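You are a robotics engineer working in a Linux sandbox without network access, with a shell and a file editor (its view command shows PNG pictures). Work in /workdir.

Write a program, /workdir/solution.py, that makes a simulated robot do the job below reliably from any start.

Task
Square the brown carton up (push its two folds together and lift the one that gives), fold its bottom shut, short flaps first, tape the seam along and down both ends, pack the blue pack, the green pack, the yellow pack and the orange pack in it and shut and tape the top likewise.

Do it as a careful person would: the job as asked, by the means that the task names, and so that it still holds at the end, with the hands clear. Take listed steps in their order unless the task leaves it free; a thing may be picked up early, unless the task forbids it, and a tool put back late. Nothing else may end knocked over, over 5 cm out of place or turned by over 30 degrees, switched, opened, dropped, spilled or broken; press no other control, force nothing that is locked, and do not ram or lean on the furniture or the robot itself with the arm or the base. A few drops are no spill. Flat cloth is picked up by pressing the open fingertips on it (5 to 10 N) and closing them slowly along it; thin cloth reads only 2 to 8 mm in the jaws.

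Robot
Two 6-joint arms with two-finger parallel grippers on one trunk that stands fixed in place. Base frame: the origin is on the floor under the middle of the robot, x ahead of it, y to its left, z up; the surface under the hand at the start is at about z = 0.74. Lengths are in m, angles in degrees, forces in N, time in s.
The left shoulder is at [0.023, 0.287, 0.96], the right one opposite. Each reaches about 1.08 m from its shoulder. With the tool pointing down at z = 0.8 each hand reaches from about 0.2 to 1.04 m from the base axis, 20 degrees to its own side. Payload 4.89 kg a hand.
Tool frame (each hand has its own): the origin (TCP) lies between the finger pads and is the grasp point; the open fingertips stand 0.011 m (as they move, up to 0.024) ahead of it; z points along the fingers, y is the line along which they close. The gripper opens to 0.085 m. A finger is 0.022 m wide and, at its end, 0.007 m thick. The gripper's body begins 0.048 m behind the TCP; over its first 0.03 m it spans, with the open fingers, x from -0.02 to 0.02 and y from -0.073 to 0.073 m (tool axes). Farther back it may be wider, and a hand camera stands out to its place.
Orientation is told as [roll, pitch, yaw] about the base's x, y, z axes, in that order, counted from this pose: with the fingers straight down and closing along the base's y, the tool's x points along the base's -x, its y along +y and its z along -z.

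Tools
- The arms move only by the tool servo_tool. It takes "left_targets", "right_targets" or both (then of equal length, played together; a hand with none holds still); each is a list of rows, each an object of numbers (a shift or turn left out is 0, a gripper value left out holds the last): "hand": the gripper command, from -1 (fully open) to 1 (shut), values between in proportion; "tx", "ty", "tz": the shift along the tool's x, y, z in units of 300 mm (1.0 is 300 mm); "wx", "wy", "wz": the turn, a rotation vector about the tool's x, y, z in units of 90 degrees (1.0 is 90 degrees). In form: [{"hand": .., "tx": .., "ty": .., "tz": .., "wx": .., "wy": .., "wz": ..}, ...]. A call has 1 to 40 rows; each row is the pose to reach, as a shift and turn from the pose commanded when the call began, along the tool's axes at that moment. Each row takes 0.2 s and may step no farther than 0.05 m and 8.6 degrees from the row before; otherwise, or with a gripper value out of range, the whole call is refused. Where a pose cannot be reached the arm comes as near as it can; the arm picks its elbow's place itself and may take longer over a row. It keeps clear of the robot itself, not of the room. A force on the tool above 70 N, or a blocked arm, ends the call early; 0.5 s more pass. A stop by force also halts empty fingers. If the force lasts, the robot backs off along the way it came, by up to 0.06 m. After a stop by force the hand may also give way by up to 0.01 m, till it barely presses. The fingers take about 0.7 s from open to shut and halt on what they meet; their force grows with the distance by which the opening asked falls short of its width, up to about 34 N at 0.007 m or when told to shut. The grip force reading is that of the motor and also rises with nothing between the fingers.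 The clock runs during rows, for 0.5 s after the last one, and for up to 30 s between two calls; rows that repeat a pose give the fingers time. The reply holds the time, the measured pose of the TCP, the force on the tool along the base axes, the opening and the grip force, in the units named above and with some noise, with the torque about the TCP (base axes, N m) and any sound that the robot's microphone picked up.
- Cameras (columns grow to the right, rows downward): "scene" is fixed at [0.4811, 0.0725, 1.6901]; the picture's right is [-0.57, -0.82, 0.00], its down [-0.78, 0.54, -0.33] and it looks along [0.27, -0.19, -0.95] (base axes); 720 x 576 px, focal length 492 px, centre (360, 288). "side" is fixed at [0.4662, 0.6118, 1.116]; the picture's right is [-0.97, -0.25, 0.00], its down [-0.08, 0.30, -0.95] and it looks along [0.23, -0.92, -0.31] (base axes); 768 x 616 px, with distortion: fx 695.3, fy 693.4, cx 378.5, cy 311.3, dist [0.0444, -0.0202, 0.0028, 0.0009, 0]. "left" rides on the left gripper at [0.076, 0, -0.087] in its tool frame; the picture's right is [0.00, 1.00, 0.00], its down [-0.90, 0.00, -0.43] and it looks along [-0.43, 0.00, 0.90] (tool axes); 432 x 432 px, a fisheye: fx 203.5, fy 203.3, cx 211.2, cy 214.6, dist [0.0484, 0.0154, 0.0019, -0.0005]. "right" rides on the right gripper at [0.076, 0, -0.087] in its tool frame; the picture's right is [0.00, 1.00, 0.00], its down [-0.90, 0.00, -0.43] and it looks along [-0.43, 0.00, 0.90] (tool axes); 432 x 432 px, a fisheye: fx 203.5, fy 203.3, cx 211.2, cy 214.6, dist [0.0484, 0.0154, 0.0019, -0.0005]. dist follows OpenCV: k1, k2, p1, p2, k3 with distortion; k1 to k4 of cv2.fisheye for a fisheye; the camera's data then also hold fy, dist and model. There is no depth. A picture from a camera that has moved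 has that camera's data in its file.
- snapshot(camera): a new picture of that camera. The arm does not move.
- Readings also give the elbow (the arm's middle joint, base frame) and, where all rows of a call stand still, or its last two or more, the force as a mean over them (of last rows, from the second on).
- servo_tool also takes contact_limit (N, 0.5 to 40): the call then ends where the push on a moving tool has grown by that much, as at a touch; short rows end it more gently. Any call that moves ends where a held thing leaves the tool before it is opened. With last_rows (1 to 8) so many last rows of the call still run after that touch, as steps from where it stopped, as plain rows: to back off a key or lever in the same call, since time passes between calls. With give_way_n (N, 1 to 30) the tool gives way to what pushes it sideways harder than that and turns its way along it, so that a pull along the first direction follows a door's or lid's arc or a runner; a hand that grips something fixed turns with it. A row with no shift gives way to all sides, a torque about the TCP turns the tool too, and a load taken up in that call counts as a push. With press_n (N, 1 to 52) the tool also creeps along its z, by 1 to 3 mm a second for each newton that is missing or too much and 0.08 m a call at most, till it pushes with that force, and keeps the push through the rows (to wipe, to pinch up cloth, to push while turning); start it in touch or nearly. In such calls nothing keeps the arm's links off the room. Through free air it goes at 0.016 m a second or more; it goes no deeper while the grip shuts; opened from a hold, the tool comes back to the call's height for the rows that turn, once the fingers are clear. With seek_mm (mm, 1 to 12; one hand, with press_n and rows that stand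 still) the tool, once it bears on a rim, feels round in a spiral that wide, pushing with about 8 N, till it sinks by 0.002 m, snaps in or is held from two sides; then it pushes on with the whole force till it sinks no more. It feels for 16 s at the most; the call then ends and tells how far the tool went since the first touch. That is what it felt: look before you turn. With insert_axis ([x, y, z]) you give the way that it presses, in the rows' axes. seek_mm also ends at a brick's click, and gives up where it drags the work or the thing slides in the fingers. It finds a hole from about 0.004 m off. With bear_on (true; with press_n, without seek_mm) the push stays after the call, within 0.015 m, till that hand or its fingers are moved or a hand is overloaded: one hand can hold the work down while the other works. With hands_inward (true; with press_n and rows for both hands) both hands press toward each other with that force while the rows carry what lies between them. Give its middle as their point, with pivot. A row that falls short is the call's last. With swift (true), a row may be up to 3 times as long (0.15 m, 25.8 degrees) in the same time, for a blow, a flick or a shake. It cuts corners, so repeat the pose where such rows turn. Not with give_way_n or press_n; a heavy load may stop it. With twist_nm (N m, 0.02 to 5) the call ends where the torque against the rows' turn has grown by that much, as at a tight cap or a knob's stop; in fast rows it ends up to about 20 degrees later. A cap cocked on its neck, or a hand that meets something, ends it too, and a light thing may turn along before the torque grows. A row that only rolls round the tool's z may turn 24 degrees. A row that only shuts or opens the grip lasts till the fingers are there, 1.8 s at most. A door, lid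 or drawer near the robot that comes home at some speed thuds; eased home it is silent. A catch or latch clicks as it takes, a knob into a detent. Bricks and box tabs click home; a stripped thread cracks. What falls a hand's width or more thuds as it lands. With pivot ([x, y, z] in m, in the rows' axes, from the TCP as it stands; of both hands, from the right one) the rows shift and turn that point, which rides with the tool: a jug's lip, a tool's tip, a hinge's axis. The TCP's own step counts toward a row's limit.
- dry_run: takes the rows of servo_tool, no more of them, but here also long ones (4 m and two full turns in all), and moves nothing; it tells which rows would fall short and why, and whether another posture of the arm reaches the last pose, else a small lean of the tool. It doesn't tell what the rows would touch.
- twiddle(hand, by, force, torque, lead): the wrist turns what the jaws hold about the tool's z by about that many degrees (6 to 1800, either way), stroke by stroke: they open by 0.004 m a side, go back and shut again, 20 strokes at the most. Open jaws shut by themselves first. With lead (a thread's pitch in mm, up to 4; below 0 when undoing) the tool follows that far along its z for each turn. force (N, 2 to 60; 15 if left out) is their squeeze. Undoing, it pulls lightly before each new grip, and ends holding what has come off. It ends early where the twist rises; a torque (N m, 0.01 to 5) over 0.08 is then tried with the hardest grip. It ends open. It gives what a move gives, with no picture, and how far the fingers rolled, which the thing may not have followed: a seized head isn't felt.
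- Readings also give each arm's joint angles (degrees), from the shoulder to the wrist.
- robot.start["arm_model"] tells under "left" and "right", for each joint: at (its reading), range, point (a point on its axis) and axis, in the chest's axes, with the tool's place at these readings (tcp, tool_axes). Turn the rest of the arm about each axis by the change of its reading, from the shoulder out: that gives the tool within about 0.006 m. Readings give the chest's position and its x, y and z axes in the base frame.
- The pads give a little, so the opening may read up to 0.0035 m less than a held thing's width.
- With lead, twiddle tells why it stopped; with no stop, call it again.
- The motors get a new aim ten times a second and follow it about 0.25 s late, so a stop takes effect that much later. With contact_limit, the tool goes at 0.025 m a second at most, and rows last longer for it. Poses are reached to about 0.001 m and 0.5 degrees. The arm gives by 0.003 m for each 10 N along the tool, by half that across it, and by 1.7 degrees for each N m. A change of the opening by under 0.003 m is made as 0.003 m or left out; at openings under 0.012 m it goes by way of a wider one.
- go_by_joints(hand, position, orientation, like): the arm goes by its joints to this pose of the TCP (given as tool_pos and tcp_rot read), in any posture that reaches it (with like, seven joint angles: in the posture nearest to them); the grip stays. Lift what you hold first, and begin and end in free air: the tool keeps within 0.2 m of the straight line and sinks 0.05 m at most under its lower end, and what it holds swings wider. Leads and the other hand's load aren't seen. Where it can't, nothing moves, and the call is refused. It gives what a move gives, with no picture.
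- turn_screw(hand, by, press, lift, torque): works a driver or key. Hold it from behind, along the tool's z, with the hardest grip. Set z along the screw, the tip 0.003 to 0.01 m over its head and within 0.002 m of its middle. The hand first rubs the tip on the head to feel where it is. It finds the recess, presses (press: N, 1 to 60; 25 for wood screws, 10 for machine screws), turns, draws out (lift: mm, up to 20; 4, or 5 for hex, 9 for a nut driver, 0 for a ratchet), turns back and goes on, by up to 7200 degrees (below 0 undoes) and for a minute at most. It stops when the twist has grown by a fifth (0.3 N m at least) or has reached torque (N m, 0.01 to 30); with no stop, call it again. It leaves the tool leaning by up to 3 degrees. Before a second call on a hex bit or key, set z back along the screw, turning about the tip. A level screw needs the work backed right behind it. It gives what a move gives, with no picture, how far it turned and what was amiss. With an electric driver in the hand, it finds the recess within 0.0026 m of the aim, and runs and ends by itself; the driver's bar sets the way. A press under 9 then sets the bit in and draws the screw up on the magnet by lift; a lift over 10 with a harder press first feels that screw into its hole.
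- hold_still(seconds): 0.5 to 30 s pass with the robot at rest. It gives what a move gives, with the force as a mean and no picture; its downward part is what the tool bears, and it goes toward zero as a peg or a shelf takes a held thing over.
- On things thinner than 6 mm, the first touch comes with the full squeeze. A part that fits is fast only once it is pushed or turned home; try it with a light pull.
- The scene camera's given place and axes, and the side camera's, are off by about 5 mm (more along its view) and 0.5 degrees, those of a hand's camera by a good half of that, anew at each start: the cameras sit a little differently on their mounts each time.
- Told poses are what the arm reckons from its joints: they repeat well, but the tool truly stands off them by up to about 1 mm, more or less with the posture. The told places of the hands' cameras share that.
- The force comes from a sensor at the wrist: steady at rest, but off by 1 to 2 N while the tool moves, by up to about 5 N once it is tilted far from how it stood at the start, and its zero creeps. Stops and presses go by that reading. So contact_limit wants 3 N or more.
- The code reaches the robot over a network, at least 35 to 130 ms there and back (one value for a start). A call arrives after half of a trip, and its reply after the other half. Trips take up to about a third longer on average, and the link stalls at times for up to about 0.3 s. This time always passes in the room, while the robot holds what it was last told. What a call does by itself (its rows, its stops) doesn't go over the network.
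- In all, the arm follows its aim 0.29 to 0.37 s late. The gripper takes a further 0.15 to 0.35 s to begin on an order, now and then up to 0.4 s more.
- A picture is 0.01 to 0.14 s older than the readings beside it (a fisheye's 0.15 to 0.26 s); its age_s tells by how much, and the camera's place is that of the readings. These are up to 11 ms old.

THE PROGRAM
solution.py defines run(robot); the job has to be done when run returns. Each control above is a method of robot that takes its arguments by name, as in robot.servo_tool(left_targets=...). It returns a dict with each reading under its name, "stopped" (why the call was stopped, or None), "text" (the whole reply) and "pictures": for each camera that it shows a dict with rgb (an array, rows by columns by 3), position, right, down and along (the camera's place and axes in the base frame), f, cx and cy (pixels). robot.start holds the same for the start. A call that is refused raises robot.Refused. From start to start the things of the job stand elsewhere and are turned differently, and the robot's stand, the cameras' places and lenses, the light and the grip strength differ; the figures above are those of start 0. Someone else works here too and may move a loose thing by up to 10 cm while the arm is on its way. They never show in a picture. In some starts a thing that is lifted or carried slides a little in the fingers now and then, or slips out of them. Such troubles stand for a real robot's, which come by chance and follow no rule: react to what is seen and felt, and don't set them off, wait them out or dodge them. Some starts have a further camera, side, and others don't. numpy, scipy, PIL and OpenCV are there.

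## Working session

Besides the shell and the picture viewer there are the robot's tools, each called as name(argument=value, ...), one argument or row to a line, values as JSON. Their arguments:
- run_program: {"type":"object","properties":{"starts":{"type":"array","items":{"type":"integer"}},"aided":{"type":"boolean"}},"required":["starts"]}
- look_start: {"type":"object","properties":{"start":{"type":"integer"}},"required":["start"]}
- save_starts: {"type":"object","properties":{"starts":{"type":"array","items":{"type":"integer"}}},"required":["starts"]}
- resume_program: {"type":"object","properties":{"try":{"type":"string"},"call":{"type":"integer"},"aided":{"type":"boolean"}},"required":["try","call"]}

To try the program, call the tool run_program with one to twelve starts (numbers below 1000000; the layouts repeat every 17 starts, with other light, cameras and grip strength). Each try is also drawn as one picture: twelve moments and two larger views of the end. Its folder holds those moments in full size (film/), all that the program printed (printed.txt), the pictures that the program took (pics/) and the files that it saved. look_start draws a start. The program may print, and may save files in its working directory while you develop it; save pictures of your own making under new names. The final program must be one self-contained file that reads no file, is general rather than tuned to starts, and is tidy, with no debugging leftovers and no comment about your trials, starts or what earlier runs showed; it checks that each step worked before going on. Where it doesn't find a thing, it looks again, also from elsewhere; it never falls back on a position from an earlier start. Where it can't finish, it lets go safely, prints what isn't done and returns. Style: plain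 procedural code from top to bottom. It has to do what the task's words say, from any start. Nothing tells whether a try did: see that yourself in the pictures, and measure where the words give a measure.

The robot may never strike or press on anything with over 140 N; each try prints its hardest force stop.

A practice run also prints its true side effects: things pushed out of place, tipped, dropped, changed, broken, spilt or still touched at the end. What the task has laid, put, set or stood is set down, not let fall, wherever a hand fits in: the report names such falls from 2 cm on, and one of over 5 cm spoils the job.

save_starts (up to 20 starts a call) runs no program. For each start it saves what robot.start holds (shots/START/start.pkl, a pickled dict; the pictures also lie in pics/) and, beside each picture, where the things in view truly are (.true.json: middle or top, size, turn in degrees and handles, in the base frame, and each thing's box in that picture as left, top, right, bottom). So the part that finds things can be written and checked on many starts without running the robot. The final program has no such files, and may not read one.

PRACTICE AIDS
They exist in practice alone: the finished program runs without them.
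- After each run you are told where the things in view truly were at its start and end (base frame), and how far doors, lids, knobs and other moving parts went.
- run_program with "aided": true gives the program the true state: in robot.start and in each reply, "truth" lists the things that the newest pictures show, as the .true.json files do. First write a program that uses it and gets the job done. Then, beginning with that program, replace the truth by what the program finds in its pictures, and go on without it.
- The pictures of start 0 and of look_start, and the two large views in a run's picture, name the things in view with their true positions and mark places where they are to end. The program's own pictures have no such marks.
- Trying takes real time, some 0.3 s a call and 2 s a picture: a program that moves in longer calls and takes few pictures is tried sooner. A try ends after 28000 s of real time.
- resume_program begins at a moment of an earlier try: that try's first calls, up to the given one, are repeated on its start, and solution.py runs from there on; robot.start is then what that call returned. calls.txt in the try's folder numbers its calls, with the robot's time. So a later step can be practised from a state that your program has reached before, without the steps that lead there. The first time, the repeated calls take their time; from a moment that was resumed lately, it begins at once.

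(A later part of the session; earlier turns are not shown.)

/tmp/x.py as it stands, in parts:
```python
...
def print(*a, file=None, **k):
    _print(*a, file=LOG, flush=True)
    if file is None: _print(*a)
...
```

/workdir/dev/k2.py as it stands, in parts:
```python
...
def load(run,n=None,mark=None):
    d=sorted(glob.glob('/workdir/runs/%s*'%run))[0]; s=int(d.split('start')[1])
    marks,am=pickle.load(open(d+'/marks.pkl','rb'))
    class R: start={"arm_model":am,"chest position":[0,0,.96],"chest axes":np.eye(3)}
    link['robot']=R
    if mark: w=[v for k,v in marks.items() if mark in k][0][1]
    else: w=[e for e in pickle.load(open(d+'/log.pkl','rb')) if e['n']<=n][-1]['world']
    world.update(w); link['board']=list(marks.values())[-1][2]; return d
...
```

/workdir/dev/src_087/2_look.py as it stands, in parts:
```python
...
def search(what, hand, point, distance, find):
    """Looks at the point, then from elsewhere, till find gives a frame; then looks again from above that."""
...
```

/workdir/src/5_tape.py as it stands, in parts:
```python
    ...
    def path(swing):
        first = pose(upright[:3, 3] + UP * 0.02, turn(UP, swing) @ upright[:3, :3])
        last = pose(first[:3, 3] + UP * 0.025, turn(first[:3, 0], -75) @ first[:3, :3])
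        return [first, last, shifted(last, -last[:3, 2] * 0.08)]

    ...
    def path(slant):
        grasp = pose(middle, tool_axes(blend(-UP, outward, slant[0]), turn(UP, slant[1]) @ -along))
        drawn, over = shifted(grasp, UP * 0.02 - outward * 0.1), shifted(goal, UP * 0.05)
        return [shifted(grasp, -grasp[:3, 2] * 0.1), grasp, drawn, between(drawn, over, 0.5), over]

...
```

View /tmp/a.png

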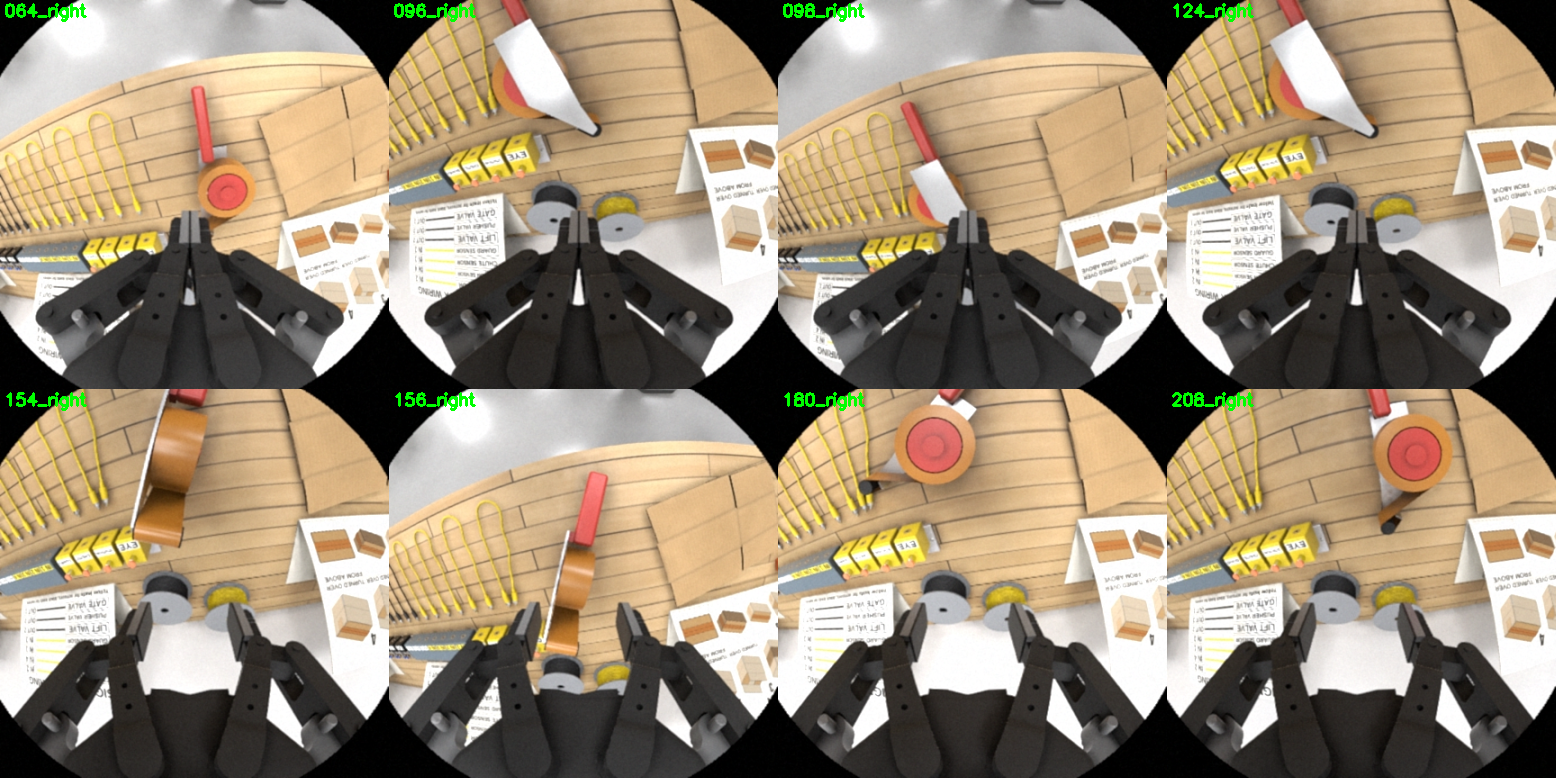

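```bash
cd /workdir && cat > dev/sw.py <<'E'
"""gun truth before/after each lay_gun_flat"""
import pickle,glob,re,sys,os,numpy as np
for d in sorted(sum((glob.glob('/workdir/runs/%s*'%a) for a in sys.argv[1:]),[])):
    if not os.path.exists(d+'/log.pkl') or not os.path.exists(d+'/moves.txt'): continue
    M=[l for l in open(d+'/moves.txt') if re.match(r'\d+ t\d+ lay_gun_flat',l)]
    if not M: continue
    L=pickle.load(open(d+'/log.pkl','rb')); N=[int(l.split()[0]) for l in M]
    for n,l in list(zip(N,M))[::2]:
        a=[e for e in L if e['n']<n and 'red tape gun' in e['truth']]; b=[e for e in L if e['n']>n and 'red tape gun' in e['truth']]
        if not a or not b: continue
        ta,tb=a[-1]['truth']['red tape gun'],b[0]['truth']['red tape gun']; h=a[-1]['world']['gun home']
        p=[np.array(eval(re.search(r' r (\[.*?\])',m)[1])) for m in (l,M[min(N.index(n)+1,len(M)-1)])]
        print(d[-12:],n,'home %.0f'%np.degrees(np.arctan2(h[1,0],h[0,0])),h[:2,3].round(2),'| yaw',ta['yaw'],'->',tb['yaw'],'tilt',ta['tilt'],'->',tb['tilt'],ta['centre'][:2],tb['centre'][:2],'handle',ta['handles'][0][:2],tb['handles'][0][:2],'leave dy %.2f'%(p[1]-p[0])[1])
E
python3 dev/sw.py 04 05 06 07 08 09
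```

```text
/044_start15 177 home 21 [ 0.83 -0.56] | yaw 33.0 -> 14.0 tilt 90 -> 90 [0.855, -0.611] [0.878, -0.656] handle [0.779, -0.66] [0.79, -0.679] leave dy -0.03
/044_start15 201 home 21 [ 0.83 -0.56] | yaw 9.0 -> 9.0 tilt 90 -> 90 [0.884, -0.671] [0.886, -0.671] handle [0.794, -0.685] [0.796, -0.686] leave dy 0.00
/044_start15 223 home 21 [ 0.83 -0.56] | yaw 8.0 -> 10.0 tilt 90 -> 90 [0.888, -0.673] [0.889, -0.667] handle [0.798, -0.686] [0.799, -0.683] leave dy -0.00
/044_start15 249 home 21 [ 0.83 -0.56] | yaw 8.0 -> 10.0 tilt 90 -> 90 [0.892, -0.672] [0.893, -0.662] handle [0.802, -0.684] [0.804, -0.678] leave dy 0.01
/044_start15 273 home 21 [ 0.83 -0.56] | yaw 28.0 -> 10.0 tilt 90 -> 90 [0.881, -0.613] [0.901, -0.66] handle [0.801, -0.656] [0.812, -0.676] leave dy -0.02
/044_start15 299 home 21 [ 0.83 -0.56] | yaw 29.0 -> 10.0 tilt 90 -> 90 [0.89, -0.61] [0.91, -0.657] handle [0.81, -0.654] [0.82, -0.673] leave dy -0.03
/044_start15 327 home 21 [ 0.83 -0.56] | yaw 6.0 -> 3.0 tilt 90 -> 90 [0.914, -0.666] [0.915, -0.665] handle [0.823, -0.675] [0.825, -0.671] leave dy 0.00
/044_start15 351 home 21 [ 0.83 -0.56] | yaw 22.0 -> 40.0 tilt 90 -> 90 [0.909, -0.614] [0.888, -0.568] handle [0.825, -0.648] [0.818, -0.627] leave dy 0.02
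/044_start15 377 home 21 [ 0.83 -0.56] | yaw 22.0 -> 2.0 tilt 90 -> 90 [0.917, -0.611] [0.932, -0.662] handle [0.833, -0.644] [0.841, -0.666] leave dy -0.10
/044_start15 405 home 21 [ 0.83 -0.56] | yaw 2.0 -> 2.0 tilt 90 -> 90 [0.932, -0.662] [0.932, -0.662] handle [0.841, -0.666] [0.841, -0.666] leave dy 0.00
/044_start15 427 home 21 [ 0.83 -0.56] | yaw 2.0 -> 2.0 tilt 90 -> 90 [0.932, -0.662] [0.932, -0.662] handle [0.841, -0.666] [0.841, -0.666] leave dy 0.00
/044_start15 449 home 21 [ 0.83 -0.56] | yaw 2.0 -> 2.0 tilt 90 -> 90 [0.932, -0.662] [0.932, -0.662] handle [0.841, -0.666] [0.841, -0.666] leave dy -0.00
/044_start15 475 home 21 [ 0.83 -0.56] | yaw 2.0 -> 2.0 tilt 90 -> 90 [0.932, -0.662] [0.932, -0.662] handle [0.841, -0.666] [0.841, -0.666] leave dy -0.00
/044_start15 497 home 21 [ 0.83 -0.56] | yaw 2.0 -> 2.0 tilt 90 -> 90 [0.932, -0.662] [0.932, -0.662] handle [0.841, -0.666] [0.841, -0.666] leave dy 0.00
/044_start15 519 home 21 [ 0.83 -0.56] | yaw 2.0 -> 2.0 tilt 90 -> 90 [0.932, -0.662] [0.932, -0.662] handle [0.841, -0.666] [0.841, -0.666] leave dy 0.08
/044_start15 545 home 21 [ 0.83 -0.56] | yaw 6.0 -> 26.0 tilt 90 -> 90 [0.932, -0.651] [0.922, -0.598] handle [0.842, -0.661] [0.84, -0.637] leave dy 0.02
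/044_start15 571 home 21 [ 0.83 -0.56] | yaw 7.0 -> 26.0 tilt 90 -> 90 [0.94, -0.645] [0.93, -0.594] handle [0.85, -0.657] [0.848, -0.634] leave dy 0.06
/044_start15 597 home 21 [ 0.83 -0.56] | yaw 45.0 -> 26.0 tilt 90 -> 90 [0.905, -0.55] [0.937, -0.59] handle [0.84, -0.614] [0.856, -0.63] leave dy -0.05
/045_start15 179 home 21 [ 0.83 -0.56] | yaw 33.0 -> 45.0 tilt 90 -> 0 [0.855, -0.611] [0.843, -0.598] handle [0.779, -0.66] [0.79, -0.676] leave dy 0.04
s/075_start0 1030 home 5 [ 0.77 -0.58] | yaw 7.0 -> -25.0 tilt 90 -> 0 [0.752, -0.591] [0.757, -0.629] handle [0.659, -0.602] [0.665, -0.605] leave dy -0.06
s/077_start3 1031 home 32 [ 0.84 -0.42] | yaw 46.0 -> 15.0 tilt 90 -> 0 [0.815, -0.418] [0.833, -0.433] handle [0.75, -0.485] [0.748, -0.474] leave dy -0.05
/079_start13 1740 home 11 [ 0.76 -0.49] | yaw -64.0 -> 17.0 tilt 90 -> 90 [0.805, -0.163] [0.946, -0.155] handle [0.764, -0.079] [0.855, -0.183] leave dy 0.00
/079_start16 628 home -0 [ 0.9  -0.51] | yaw 0.0 -> -18.0 tilt 90 -> 29 [0.886, -0.531] [0.88, -0.562] handle [0.793, -0.531] [0.786, -0.549] leave dy -0.05
/080_start12 421 home -6 [ 0.77 -0.63] | yaw -6.0 -> -37.0 tilt 90 -> 0 [0.745, -0.647] [0.744, -0.671] handle [0.653, -0.637] [0.659, -0.629] leave dy -0.05
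083_start146 225 home -5 [ 0.93 -0.64] | yaw -41.0 -> -68.0 tilt 90 -> 3 [0.868, -0.659] [0.853, -0.68] handle [0.798, -0.598] [0.802, -0.599] leave dy -0.03
s/084_start5 173 home -2 [ 0.91 -0.55] | yaw -39.0 -> -55.0 tilt 90 -> 2 [0.88, -0.594] [0.865, -0.615] handle [0.807, -0.536] [0.797, -0.549] leave dy -0.03
s/086_start2 171 home 33 [ 0.78 -0.44] | yaw -3.0 -> -27.0 tilt 90 -> 9 [0.792, -0.506] [0.79, -0.536] handle [0.699, -0.501] [0.699, -0.509] leave dy -0.05
s/092_start5 185 home -2 [ 0.91 -0.55] | yaw -39.0 -> -58.0 tilt 90 -> 10 [0.877, -0.595] [0.859, -0.619] handle [0.805, -0.536] [0.795, -0.549] leave dy -0.03
/093_start12 203 home -6 [ 0.77 -0.63] | yaw -26.0 -> -55.0 tilt 90 -> 0 [0.742, -0.665] [0.732, -0.69] handle [0.658, -0.624] [0.664, -0.624] leave dy -0.04
s/093_start7 143 home 5 [ 0.93 -0.53] | yaw -26.0 -> -48.0 tilt 90 -> 0 [0.887, -0.599] [0.877, -0.621] handle [0.803, -0.558] [0.802, -0.563] leave dy -0.04
s/093_start9 246 home 29 [ 0.69 -0.52] | yaw 4.0 -> -19.0 tilt 90 -> 0 [0.684, -0.555] [0.691, -0.586] handle [0.59, -0.562] [0.597, -0.571] leave dy -0.06
```

```bash
cd /workdir && ls && cat dev/bf.sh && wc -l src/*.py
```

```text
__pycache__
dev
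pics
runs
shots
solution.py
src
start0
#!/bin/bash
# final build
cd /workdir; cat src/[1-7]_*.py > solution.py; python3 -m py_compile solution.py
  377 src/1_base.py
  187 src/2_look.py
  318 src/3_see.py
  315 src/4_carton.py
  206 src/5_tape.py
  197 src/6_packs.py
   70 src/7_run.py
 1670 total
```

```bash
cd /workdir && cat src/5_tape.py
```

```text
# ---------------------------------------------------------------- taping

def close_on_handle(grasp, width):
    """Brings the fingers to the gun's handle and shuts them; opens them again if it is not between them."""
    grip(right=0.065)
    come_down(1.0, right=shifted(grasp, UP * 0.06))
    if move(step=0.005, touch=8, right=grasp):
        return False
    grip(right=SHUT)
    if grips("right", width):
        return True
    grip(right=0.065)
    return False


def lay_gun_flat(tipped):
    """Takes a gun that stands on its edge by the handle, and tilts it till it settles on its side plate."""
    side = max((1, -1), key=lambda side: roll_shown(tipped, side))
    along, handle = tipped[:3, 0], place(tipped, [-0.12, 0.031 - ROLL_RADIUS, 0])
    grasp = pose(handle, tool_axes(blend(-UP, along, 15), -along))
    tilted = pose(handle + UP * 0.012, turn(along, -45 * side) @ grasp[:3, :3])
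    if not close_on_handle(grasp, HANDLE_SIZE[2]):
        return
    move(step=0.004, swing=3, right=[shifted(grasp, UP * 0.012), tilted])
    grip(right=0.06)
    move(step=0.008, right=shifted(tilted, -tilted[:3, 2] * 0.08))


def roll_onto_edge(upright):
    """Rolls an upside-down gun, which the hand holds from above, onto the edge of its roll."""
    def path(swing):
        first = pose(upright[:3, 3] + UP * 0.02, turn(UP, swing) @ upright[:3, :3])
        last = pose(first[:3, 3] + UP * 0.025, turn(first[:3, 0], -75) @ first[:3, :3])
        return [first, last, shifted(last, -last[:3, 2] * 0.08)]

    move(step=0.005, swing=4, right=path(least_lean("right", path, range(0, -70, -10)))[:2])


def fetch_gun():
    """Drags a fallen gun back by its handle if it lies far from its place, and onto its edge if it is upside down."""
    goal = world["gun home"] @ pose(HANDLE_END + [0.055, 0, 0.003], tool_axes(-UP, toward(180)))
    middle, along, upside_down = see_fallen_handle() or (goal[:3, 3], None, False)
    if np.linalg.norm(middle - goal[:3, 3]) < 0.12 and not upside_down:
        return
    outward = unit((middle - shoulder("right")) * [1, 1, 0])

    def path(slant):
        grasp = pose(middle, tool_axes(blend(-UP, outward, slant[0]), turn(UP, slant[1]) @ -along))
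        drawn, over = shifted(grasp, UP * 0.02 - outward * 0.1), shifted(goal, UP * 0.05)
        return [shifted(grasp, -grasp[:3, 2] * 0.1), grasp, drawn, between(drawn, over, 0.5), over]

    slants = [(lean, twist) for twist in (0, 12, -12, 24, -24) for lean in range(5, 55, 10)]
    hover, grasp, *way = path(least_lean("right", path, slants))
    grip(right=0.06)
    come_down(1.0, right=hover)
    move(step=0.005, touch=5, right=grasp)
    grip(right=SHUT)
    if reading("right", "finger_gap") > 0.012:
        move(step=0.01, swing=3, right=way)
        if upside_down:
            roll_onto_edge(goal)
        else:
            move(step=0.004, touch=10, right=goal)
        world["gun"] = world["gun home"]
    grip(right=0.055)
    move(step=0.01, right=shifted(link["aim"]["right"], -link["aim"]["right"][:3, 2] * 0.08))
    rise(1.0, "right")


def lift_gun(grasp):
    """Lifts the gun and tells whether it sits well in the fingers. Notes where it belongs."""
    if not close_on_handle(grasp, HANDLE_SIZE[1]):
        return False
    handle = see_handle()
    if np.any(abs(handle[:3]) > [16, 10, 10]):
        grip(right=0.065)
        return False
    if world["gun home"] is None:
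        world["gun home"] = world["gun"]
    world["held"] = {"name": "tape gun", "hand": "right", "width": HANDLE_SIZE[1], "handle": handle}
    move(step=0.01, right=shifted(grasp, UP * 0.03))
    rise(0.97, "right")
    return see_gun_hold()[1]


def put_gun_back():
    """Lowers the held gun onto the place that it was taken from."""
    home = world["gun"] = world["gun home"]
    travel(right=raised("right", home @ gun_hold(), 1.0))
    rest = home @ see_gun_hold()[0]
    move(step=0.025, right=shifted(rest, UP * 0.025))
    move(step=0.004, touch=3, right=shifted(rest, -UP * 0.008))
    world["held"] = None
    grip(right=0.06)
    rise(1.0, "right")


def take_gun():
    """Picks the gun up, again and again till it sits well in the fingers."""
    for _ in range(6):
        if world["gun home"] is not None:
            fetch_gun()
        gun = see_gun()
        try:
            if gun[2, 2] < 0.5:
                lay_gun_flat(gun)
            elif lift_gun(gun @ gun_hold()):
                return
            elif world["held"]:
                put_gun_back()
        except Slip as slip:
            print(f"Picking the tape gun up: {slip}.")
        rise(1.0, "right")
    raise Trouble("the tape gun cannot be picked up")


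def return_gun():
    """Sees to it that the gun lies where it was taken from."""
    if world["gun home"] is None:
        return
    for _ in range(3):
        if world["held"]:
            put_gun_back()
        else:
            fetch_gun()
        distance, angle = gap_between(see_gun(), world["gun home"])
        if distance < 0.02 and angle < 10:
            world["gun home"] = None
            return
        take_gun()
    raise Trouble("the tape gun does not stay in its place")


def gun_at(box, along, height, lean):
    """The gun with its roller at this place over the seam, its handle leaning the way it travels."""
    x, z = blend(-UP, box[:3, 0], lean), -box[:3, 1]
    return tool_with(ROLLER, place(box, [along, 0, height]), np.column_stack([x, np.cross(z, x), z]))


def roll(box, *stations, step=0.005):
    """Moves the roller through stations (along, height, lean), allowing for how the gun now sits in the fingers."""
    hold, _ = see_gun_hold()
    link["heard"] = ""
    move(step=step, swing=3, right=[gun_at(box, *station) @ hold for station in stations])


def stroke(box, *stations):
    """Rolls on, and listens that tape comes off the roll in one piece."""
    roll(box, *stations)
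    if "rip" not in link["heard"] or "snap" in link["heard"]:
        raise Trouble("the tape does not follow the roller")


def hold_beside(box):
    """Takes the left hand off the seam, to hold the carton down beside it."""
    along, across = box[:3, 0], box[:3, 1]

    def beside(lean):
        axes = tool_axes(along * lean - across * 0.6 - UP, -along)
        return [touching(place(box, [-0.05, 0.058, HALF_HEIGHT + above]), UP, axes, SHUT)
                for above in (0.04, 0.014, 0.002)]

    path = beside(least_lean("left", beside, (0.5, 0.7, 0.9, 1.1)))
    move(step=0.008, left=shifted(link["aim"]["left"], UP * 0.04 - along * 0.02))
    grip(left=SHUT)
    move(left=path[:2])
    tare("left")
    move(step=0.004, left=path[2])
    bear("left", 22)


def lay_strip(box):
    """Rolls the tape up the far end wall, along the seam and down the near end wall, and cuts it."""
    along = box[:3, 0]
    bear("left", 18)  # any stop of the right hand has eased the left one's hold too
    travel(right=gun_at(box, 0.16, 0.1, 0) @ gun_hold())
    roll(box, (0.14, 0.006, 0), step=0.02)
    roll(box, (0.135, 0.006, 0))
    tare("right")
    roll(box, (0.114, 0.006, 0))
    box = shifted(box, -along * (bear("right", 6.5, along, give=0.0015) - 0.0065))
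    roll(box, (0.1075, 0.014, 0))

    height = 0.059
    stroke(box, (0.1075, 0.024, 0), (0.110, 0.04, 10), (0.112, 0.052, 20), (0.112, 0.058, 20), (0.108, 0.0605, 20),
           (0.099, height, 20))
    for station, lean in zip(np.linspace(0.0695, -0.108, 7), (20, 22, 26, 31, 37, 44, 50)):
        if -0.03 < station < 0:
            hold_beside(box)
        height -= bear("right", 7.5, give=0.0007, deepest=0.007)
        stroke(box, (station, height, lean))

    # Pressed onto the edge, the leaning gun would jam; so it goes round the edge clear of it.
    roll(box, (-0.116, 0.063, 55), (-0.128, 0.06, 58), (-0.129, 0.045, 58))
    tare("right")
    roll(box, (-0.121, 0.044, 58))
    wall = -0.121 + bear("right", 7.5, -along, give=0.0007)
    stroke(box, (wall, 0.012, 58))
    for lean in (50, 45, 41, 37, 33):
        roll(box, (wall, 0.012, lean))
        if "snap" in link["heard"]:
            break
    roll(box, (-0.13, 0.014, lean), (-0.15, 0.016, lean))
    move(step=0.02, right=shifted(link["aim"]["right"], UP * 0.1))
```

```bash
cd /workdir && cat src/1_base.py
```

```text
"""Erects a carton, tapes its bottom, packs it and tapes its top, with two arms.

Lengths are in metres, angles in degrees, forces in newtons. A pose is a 4 x 4 matrix in the base frame.
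"""
import cv2
import numpy as np
from scipy import ndimage, optimize
from scipy.spatial.transform import Rotation

UP = np.array([0.0, 0.0, 1.0])
BENCH = 0.74
HANDS = ("left", "right")

# The carton. Its frame has the origin in the middle of the walls, x along the seam and z up.
BOARD = 0.0035
HALF_LENGTH, HALF_WIDTH, HALF_HEIGHT = 0.1068, 0.0768, 0.048  # to the middle of the board
SHORT_HINGE = 0.0435
FLAP = 0.076
FLAT_LENGTH, FLAT_THICKNESS = 0.36, 0.012
SLOT = -0.03  # where the upper flaps of the flat carton meet
SLANT = {"half open": 0.064, "tube": 0.014}  # how far the carton's top springs back from over its middle
CENTRE_HEIGHT = {"flat": 0.0, "half open": 0.0, "tube": 0.0785, "standing": 0.124, "bottom up": 0.124,
                 "on its side": 0.0785, "upright": 0.0515, "closed": 0.0515}
SEAM = np.array([[-0.1, 0, HALF_HEIGHT + BOARD / 2], [0.1, 0, HALF_HEIGHT + BOARD / 2]])
OPEN_CARTON = np.array([0.112, 0.082, 0.125])  # half sizes, with the flaps standing
WORK_HEADING = -45.0  # with the seam on this diagonal, the two arms keep clear of each other

# Length, width and height of the packs.
PACKS = {"blue": (0.072, 0.056, 0.034), "green": (0.066, 0.045, 0.030),
         "yellow": (0.060, 0.036, 0.026), "orange": (0.075, 0.040, 0.028)}
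LABEL = 0.8  # the share of a pack's length and width that the label on its top takes

# The tape gun. Its frame has x from the handle to the roller, y toward the roll and z up as it lies.
GUN_HEIGHT = 0.029
HUB, HUB_RADIUS, ROLL_RADIUS = np.array([0.035, 0.010, 0.0]), 0.036, 0.0525
ROLLER = np.array([0.142, -0.051, 0.0])
HANDLE_END, HANDLE_SIZE, HANDLE_ROUNDING = np.array([-0.1535, -0.016, 0.0]), np.array([0.1275, 0.0207, 0.032]), 0.0055
GUN_GRIP, GUN_LEAN = np.array([-0.062, -0.016, 0.0]), 45.0  # at this lean the handle's end rests on the gripper

# The hands.
OPEN, SHUT = 0.085, 0.0
FINGER_WIDTH, FINGER_THICKNESS = 0.022, 0.007
HAND_CAMERA, CAMERA_TILT = np.array([0.076, 0.0, -0.087]), 25.4
JOINTS = [0, 1, 3, 4, 5, 6]
MOST_ROWS = 40
PARKED = {"left": [0.40, 0.45, 1.10], "right": [0.40, -0.50, 1.10]}

# Balls (x, y, z, radius in the tool frame) that cover the camera, the knuckles, the plug and the wrist.
HAND_BALLS = np.array([[0.074, 0, -0.09, 0.025], [0, 0.048, -0.055, 0.022], [0, -0.048, -0.055, 0.022],
                       [-0.04, 0, -0.11, 0.022], [0, 0, -0.17, 0.045]])

# Tints: log(red / green) and log(green / blue), less those of the carton's board.
TINTS = [("grey", -0.22, -0.33), ("wood", -0.02, -0.03), ("tape", 0.2, 0.4), ("red", 0.66, -0.23),
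         ("arm", -0.59, -0.48), ("blue", -0.42, -0.65), ("green", -0.62, 0.05), ("orange", 0.4, 0.24),
         ("orange", 0.17, 0.02), ("yellow", -0.06, 0.52), ("yellow", -0.09, 0.22)]

# The middles of the twelve edges of a block that spans from -1 to 1.
BLOCK_EDGES = np.array([np.roll([0, a, b], axis) for axis in range(3) for a in (-1, 1) for b in (-1, 1)])

# The robot, its last reply, the hands' commanded poses and idle forces, sounds, each camera's tint of the board, and
# the measurements of where the hands' cameras sit.
link = {"robot": None, "reply": None, "aim": {}, "idle": {}, "heard": "", "board": {},
        "mounts": {"left": [], "right": []}}

# What is known of the things: the bench's front edge, how far left it is known to go, and where everything lies.
world = {"edge": 0.0, "left": 0.0, "carton": None, "state": "flat", "folds lifted": False, "short flaps in": False,
         "gun": None, "gun home": None, "packs": {}, "packed": {}, "held": None}


class Trouble(Exception):
    """A step has not worked."""


class Slip(Trouble):
    """What a hand held is no longer in it."""


# ---------------------------------------------------------------- geometry

def unit(v):
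    v = np.asarray(v, float)
    return v / np.linalg.norm(v)


def toward(heading):
    return np.array([np.cos(np.radians(heading)), np.sin(np.radians(heading)), 0.0])


def blend(first, second, angle):
    """The direction that leans from first toward second by the angle."""
    return first * np.cos(np.radians(angle)) + second * np.sin(np.radians(angle))


def turn(axis, angle):
    return Rotation.from_rotvec(unit(axis) * np.radians(angle)).as_matrix()


def pose(position, rotation):
    result = np.eye(4)
    result[:3, :3], result[:3, 3] = rotation, position
    return result


def level_pose(x, y, heading, height=0.0):
    return pose([x, y, BENCH + height], turn(UP, heading))


def heading_of(frame):
    return np.degrees(np.arctan2(frame[1, 0], frame[0, 0]))


def place(frame, points):
    """Points of the frame, in the base frame."""
    return np.asarray(points, float) @ frame[:3, :3].T + frame[:3, 3]


def shifted(frame, by):
    return pose(frame[:3, 3] + by, frame[:3, :3])


def gap_between(first, second):
    """Distance and angle from one pose to another."""
    angle = Rotation.from_matrix(first[:3, :3].T @ second[:3, :3]).magnitude()
    return np.linalg.norm(first[:3, 3] - second[:3, 3]), np.degrees(angle)


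def between(first, second, share):
    swing = Rotation.from_matrix(first[:3, :3].T @ second[:3, :3]).as_rotvec()
    return pose(first[:3, 3] * (1 - share) + second[:3, 3] * share,
                first[:3, :3] @ Rotation.from_rotvec(swing * share).as_matrix())


def clearance(block, half_sizes, balls):
    """The smallest gap between a block and some balls (x, y, z, radius)."""
    balls = np.reshape(balls, (-1, 4))
    beyond = abs(place(np.linalg.inv(block), balls[:, :3])) - half_sizes
    return (np.linalg.norm(np.maximum(beyond, 0), axis=1) - balls[:, 3]).min(initial=1.0)


def tool_axes(fingers, camera_side):
    z = unit(fingers)
    x = unit(camera_side - z * np.dot(camera_side, z))
    return np.column_stack([x, np.cross(z, x), z])


def tool_with(tool_point, at, axes):
    """The tool pose with these axes that has one of its own points at a given place."""
    return pose(at - axes @ np.asarray(tool_point, float), axes)


def fingertips(opening):
    """How far the fingertips stand ahead of the TCP."""
    return np.sqrt(0.055 ** 2 - (opening / 2 - 0.007) ** 2) - 0.031


def touching(point, normal, axes, opening, finger=0):
    """The tool pose that has one fingertip (finger = +1 or -1 along y) or both (0) on a plane."""
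    half = FINGER_THICKNESS / 2 if finger else opening / 2 + FINGER_THICKNESS
    clear = FINGER_WIDTH / 2 * abs(normal @ axes[:, 0]) + half * abs(normal @ axes[:, 1])
    tip = [0, finger * (opening + FINGER_THICKNESS) / 2, fingertips(opening)]
    return tool_with(tip, point + normal * clear, axes)


# ---------------------------------------------------------------- arms

def reading(hand, name):
    return np.asarray(link["reply"][f"{hand}_{name}"], float)


def tool_pose(hand):
    rotation = Rotation.from_euler("xyz", reading(hand, "tcp_rot"), degrees=True).as_matrix()
    return pose(reading(hand, "tool_pos"), rotation @ np.diag([-1.0, 1.0, -1.0]))


def arm_chain(hand, angles):
    """The tool pose at these joint angles, with each joint's axis and a point on it."""
    start = link["robot"].start
    model = start["arm_model"][hand]
    frame = pose(start["chest position"], np.transpose(start["chest axes"]))
    axes, points = [], []
    for joint, angle in zip(JOINTS, angles):
        axis, point = unit(model["axis"][joint]), np.array(model["point"][joint])
        axes.append(frame[:3, :3] @ axis)
        points.append(place(frame, point))
        rotation = turn(axis, angle - model["at"][joint])
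        frame = frame @ pose(point - rotation @ point, rotation)
    tool = pose(model["tcp"], tool_axes(model["tool_axes"][2], model["tool_axes"][0]))
    return frame @ tool, np.array(axes), np.array(points)


def shoulder(hand):
    start = link["robot"].start
    return np.add(start["chest position"], start["arm_model"][hand]["point"][0])


def arm_balls(hand, angles):
    """Balls that cover the lower half of the forearm and the wrist's first two joints."""
    _, _, elbow, first, second, _ = arm_chain(hand, angles)[2]
    return [[*point, 0.052] for point in (*np.linspace(elbow, first, 5)[2:], 1.4 * first - 0.4 * second, second)]


def posture(hand, target):
    """Joint angles for a tool pose, elbow up, or None if the arm would be near a limit or the bench."""
    offset = target[:3, 3] - shoulder(hand)
    angles = np.array([-np.degrees(np.arctan2(offset[1], offset[0])), 25.0, 85.0, 110.0, 90.0, 0.0])
    for _ in range(40):
        tool, axes, points = arm_chain(hand, angles)
        z = tool[:3, 2]
        error = np.r_[target[:3, 3] - tool[:3, 3], 0.3 * np.cross(z, target[:3, 2])]
        if np.linalg.norm(error) < 3e-4:
            break
        slope = np.hstack([np.cross(axes, tool[:3, 3] - points), 0.3 * (axes - np.outer(axes @ z, z))])[:5]
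        step = np.degrees(np.linalg.solve(slope @ slope.T + 1e-5 * np.eye(5), slope @ error))
        angles[:5] += step * min(1.0, 15 / abs(step).max())
        angles[2] = max(angles[2], 5.0)
    else:
        return None
    angles[5] = np.degrees(np.arctan2(np.cross(tool[:3, 0], target[:3, 0]) @ axes[5], tool[:3, 0] @ target[:3, 0]))
    if clearance(level_pose(world["edge"] + 1, 0, 0, -1), np.array([1, 9, 1]), arm_balls(hand, angles)) < 0:
        return None
    low, high = np.array(link["robot"].start["arm_model"][hand]["range"])[JOINTS].T
    return angles if np.all((angles > low + [4, 4, 14, 4, 4, 4]) & (angles < high - 4)) else None


def reaches(hand, *targets):
    """Whether the arm can go through these poses, one after the other."""
    before = None
    for target in targets:
        angles = posture(hand, target)
        if angles is None or (before is not None and abs(angles - before).max() > 120):
            return False
        before = angles
    return True


def least_lean(hand, path_for, leans):
    """The first of the leans with which the arm reaches a whole path."""
    return next((lean for lean in leans if reaches(hand, *path_for(lean))), leans[-1])


def grips(hand, width):
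    return abs(reading(hand, "finger_gap") - width) < 0.008


def servo(**arguments):
    try:
        link["reply"] = link["robot"].servo_tool(**arguments)
    except link["robot"].Refused as refusal:
        raise Trouble(f"a move was refused: {refusal}") from refusal
    link["heard"] += " ".join(line for line in link["reply"]["text"].splitlines() if line.startswith("heard"))
    held = world["held"]
    if held and reading(held["hand"], "finger_gap") < held["width"] - 0.008:
        world["held"] = None
        link["aim"].update({hand: tool_pose(hand) for hand in HANDS})
        raise Slip(f"the {held['name']} has slipped out of the fingers")
    return link["reply"]


def servo_row(start, target):
    step = np.linalg.inv(start) @ target
    values = np.r_[step[:3, 3] / 0.3, Rotation.from_matrix(step[:3, :3]).as_rotvec() / (np.pi / 2)]
    return dict(zip(("tx", "ty", "tz", "wx", "wy", "wz"), values.tolist()))


def subdivide(paths, step, swing):
    """Splits the legs of the hands' paths into rows of at most this length and angle."""
    rows = {hand: [] for hand in paths}
    here = {hand: link["aim"][hand] for hand in paths}
    for leg in range(max(len(path) for path in paths.values())):
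        there = {hand: path[min(leg, len(path) - 1)] for hand, path in paths.items()}
        longest = np.max([gap_between(here[hand], there[hand]) for hand in paths], axis=0)
        count = max(1, int(np.ceil(max(longest[0] / step, longest[1] / swing) - 1e-6)))
        for hand in paths:
            rows[hand] += [between(here[hand], there[hand], (k + 1) / count) for k in range(count)]
        here = there
    return rows


def move(step=0.04, swing=7.5, touch=None, **paths):
    """Moves each named hand through a pose or a list of poses. With touch (N), tells whether one ended the move."""
    paths = {hand: path if isinstance(path, list) else [path] for hand, path in paths.items()}
    options = {"contact_limit": touch} if touch else {}
    for _ in range(12):
        rows = subdivide(paths, step, swing)
        sent = {hand: rows[hand][:MOST_ROWS] for hand in rows}
        reply = servo(**{f"{hand}_targets": [servo_row(link["aim"][hand], row) for row in sent[hand]] for hand in sent},
                      **options)
        why = reply["stopped"] or ("a pose is out of reach" if "out of reach" in reply["text"] else "")
        for hand in HANDS if why else sent:
            link["aim"][hand] = tool_pose(hand) if why else sent[hand][-1]
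        done = MOST_ROWS
        if "as much as was asked" in why:
            return True
        if "left the tool" in why:  # open fingers have only come off the carton: go on from the nearest row
            misses = np.sum([[gap_between(row, link["aim"][hand]) @ np.array([1, 0.003]) for row in sent[hand]]
                             for hand in sent], axis=0)
            done = int(np.argmin(misses))
        elif why:
            raise Trouble(why)
        paths = {hand: rows[hand][done:] for hand in rows if rows[hand][done:]}
        if not paths:
            return False
    raise Trouble("a move is stopped again and again")


def grip(**openings):
    servo(**{f"{hand}_targets": [{"hand": float(np.clip(1 - 2 * opening / OPEN, -1, 1))}] * 2
                          for hand, opening in openings.items()})


def raised(hand, target, height):
    """The pose lifted to this height, and drawn toward the shoulder as far as the arm needs."""
    target = shifted(target, UP * max(0.0, height - target[2, 3]))
    inward = unit((shoulder(hand) - target[:3, 3]) * [1, 1, 0])
    for distance in np.arange(0, 0.3, 0.015):
        if reaches(hand, shifted(target, inward * distance)):
            return shifted(target, inward * distance)
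    return target


def travel(**targets):
    """Moves through free air by the joints, so that the wrist rolls the way round that its range allows."""
    starts, ends = {}, {}
    for hand, target in targets.items():
        link["aim"][hand] = tool_pose(hand)
        starts[hand], ends[hand] = reading(hand, "joint angles")[JOINTS], posture(hand, target)
        if ends[hand] is None:
            raise Trouble("a pose is out of reach")
    legs = 1 + int(max(abs(ends[hand] - starts[hand]).max() for hand in targets) / 7)
    move(step=0.048, swing=8.4, **{
        hand: [arm_chain(hand, starts[hand] + (ends[hand] - starts[hand]) * k / legs)[0] for k in range(1, legs)]
        + [target] for hand, target in targets.items()})


def come_down(height, **targets):
    """Travels at this height to above the targets, and goes down to them."""
    travel(**{hand: raised(hand, target, height) for hand, target in targets.items()})
    move(step=0.03, **targets)


def rise(height, *hands):
    move(step=0.03, **{hand: [shifted(link["aim"][hand], UP * 0.01), raised(hand, link["aim"][hand], height)]
                       for hand in hands})


def park(*hands):
    targets = {hand: pose(PARKED[hand], tool_axes(-UP, toward(180))) for hand in hands}
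    targets = {hand: target for hand, target in targets.items() if gap_between(tool_pose(hand), target)[0] > 0.01}
    if targets:
        travel(**targets)


def tare(*hands):
    for hand in hands:
        link["idle"][hand] = reading(hand, "wrist_force")


def push_on(hand, direction):
    """How hard the hand is pushed in this direction, since it was tared."""
    return (reading(hand, "wrist_force") - link["idle"][hand]) @ direction


def bear(hand, force, normal=UP, give=0.0004, deepest=0.016):
    """Steps against a surface until the hand presses on it with this force; returns how far it went."""
    depth = 0.0
    for _ in range(10):
        missing = force - push_on(hand, normal)
        if abs(missing) < 0.12 * force or (missing > 0 and depth >= deepest):
            break
        step = np.clip(missing * give, -0.004, 0.004)
        depth += step
        move(**{hand: shifted(link["aim"][hand], -normal * step)})
    if push_on(hand, normal) < force / 2:
        raise Trouble(f"the {hand} hand finds nothing to press on")
    return depth
```

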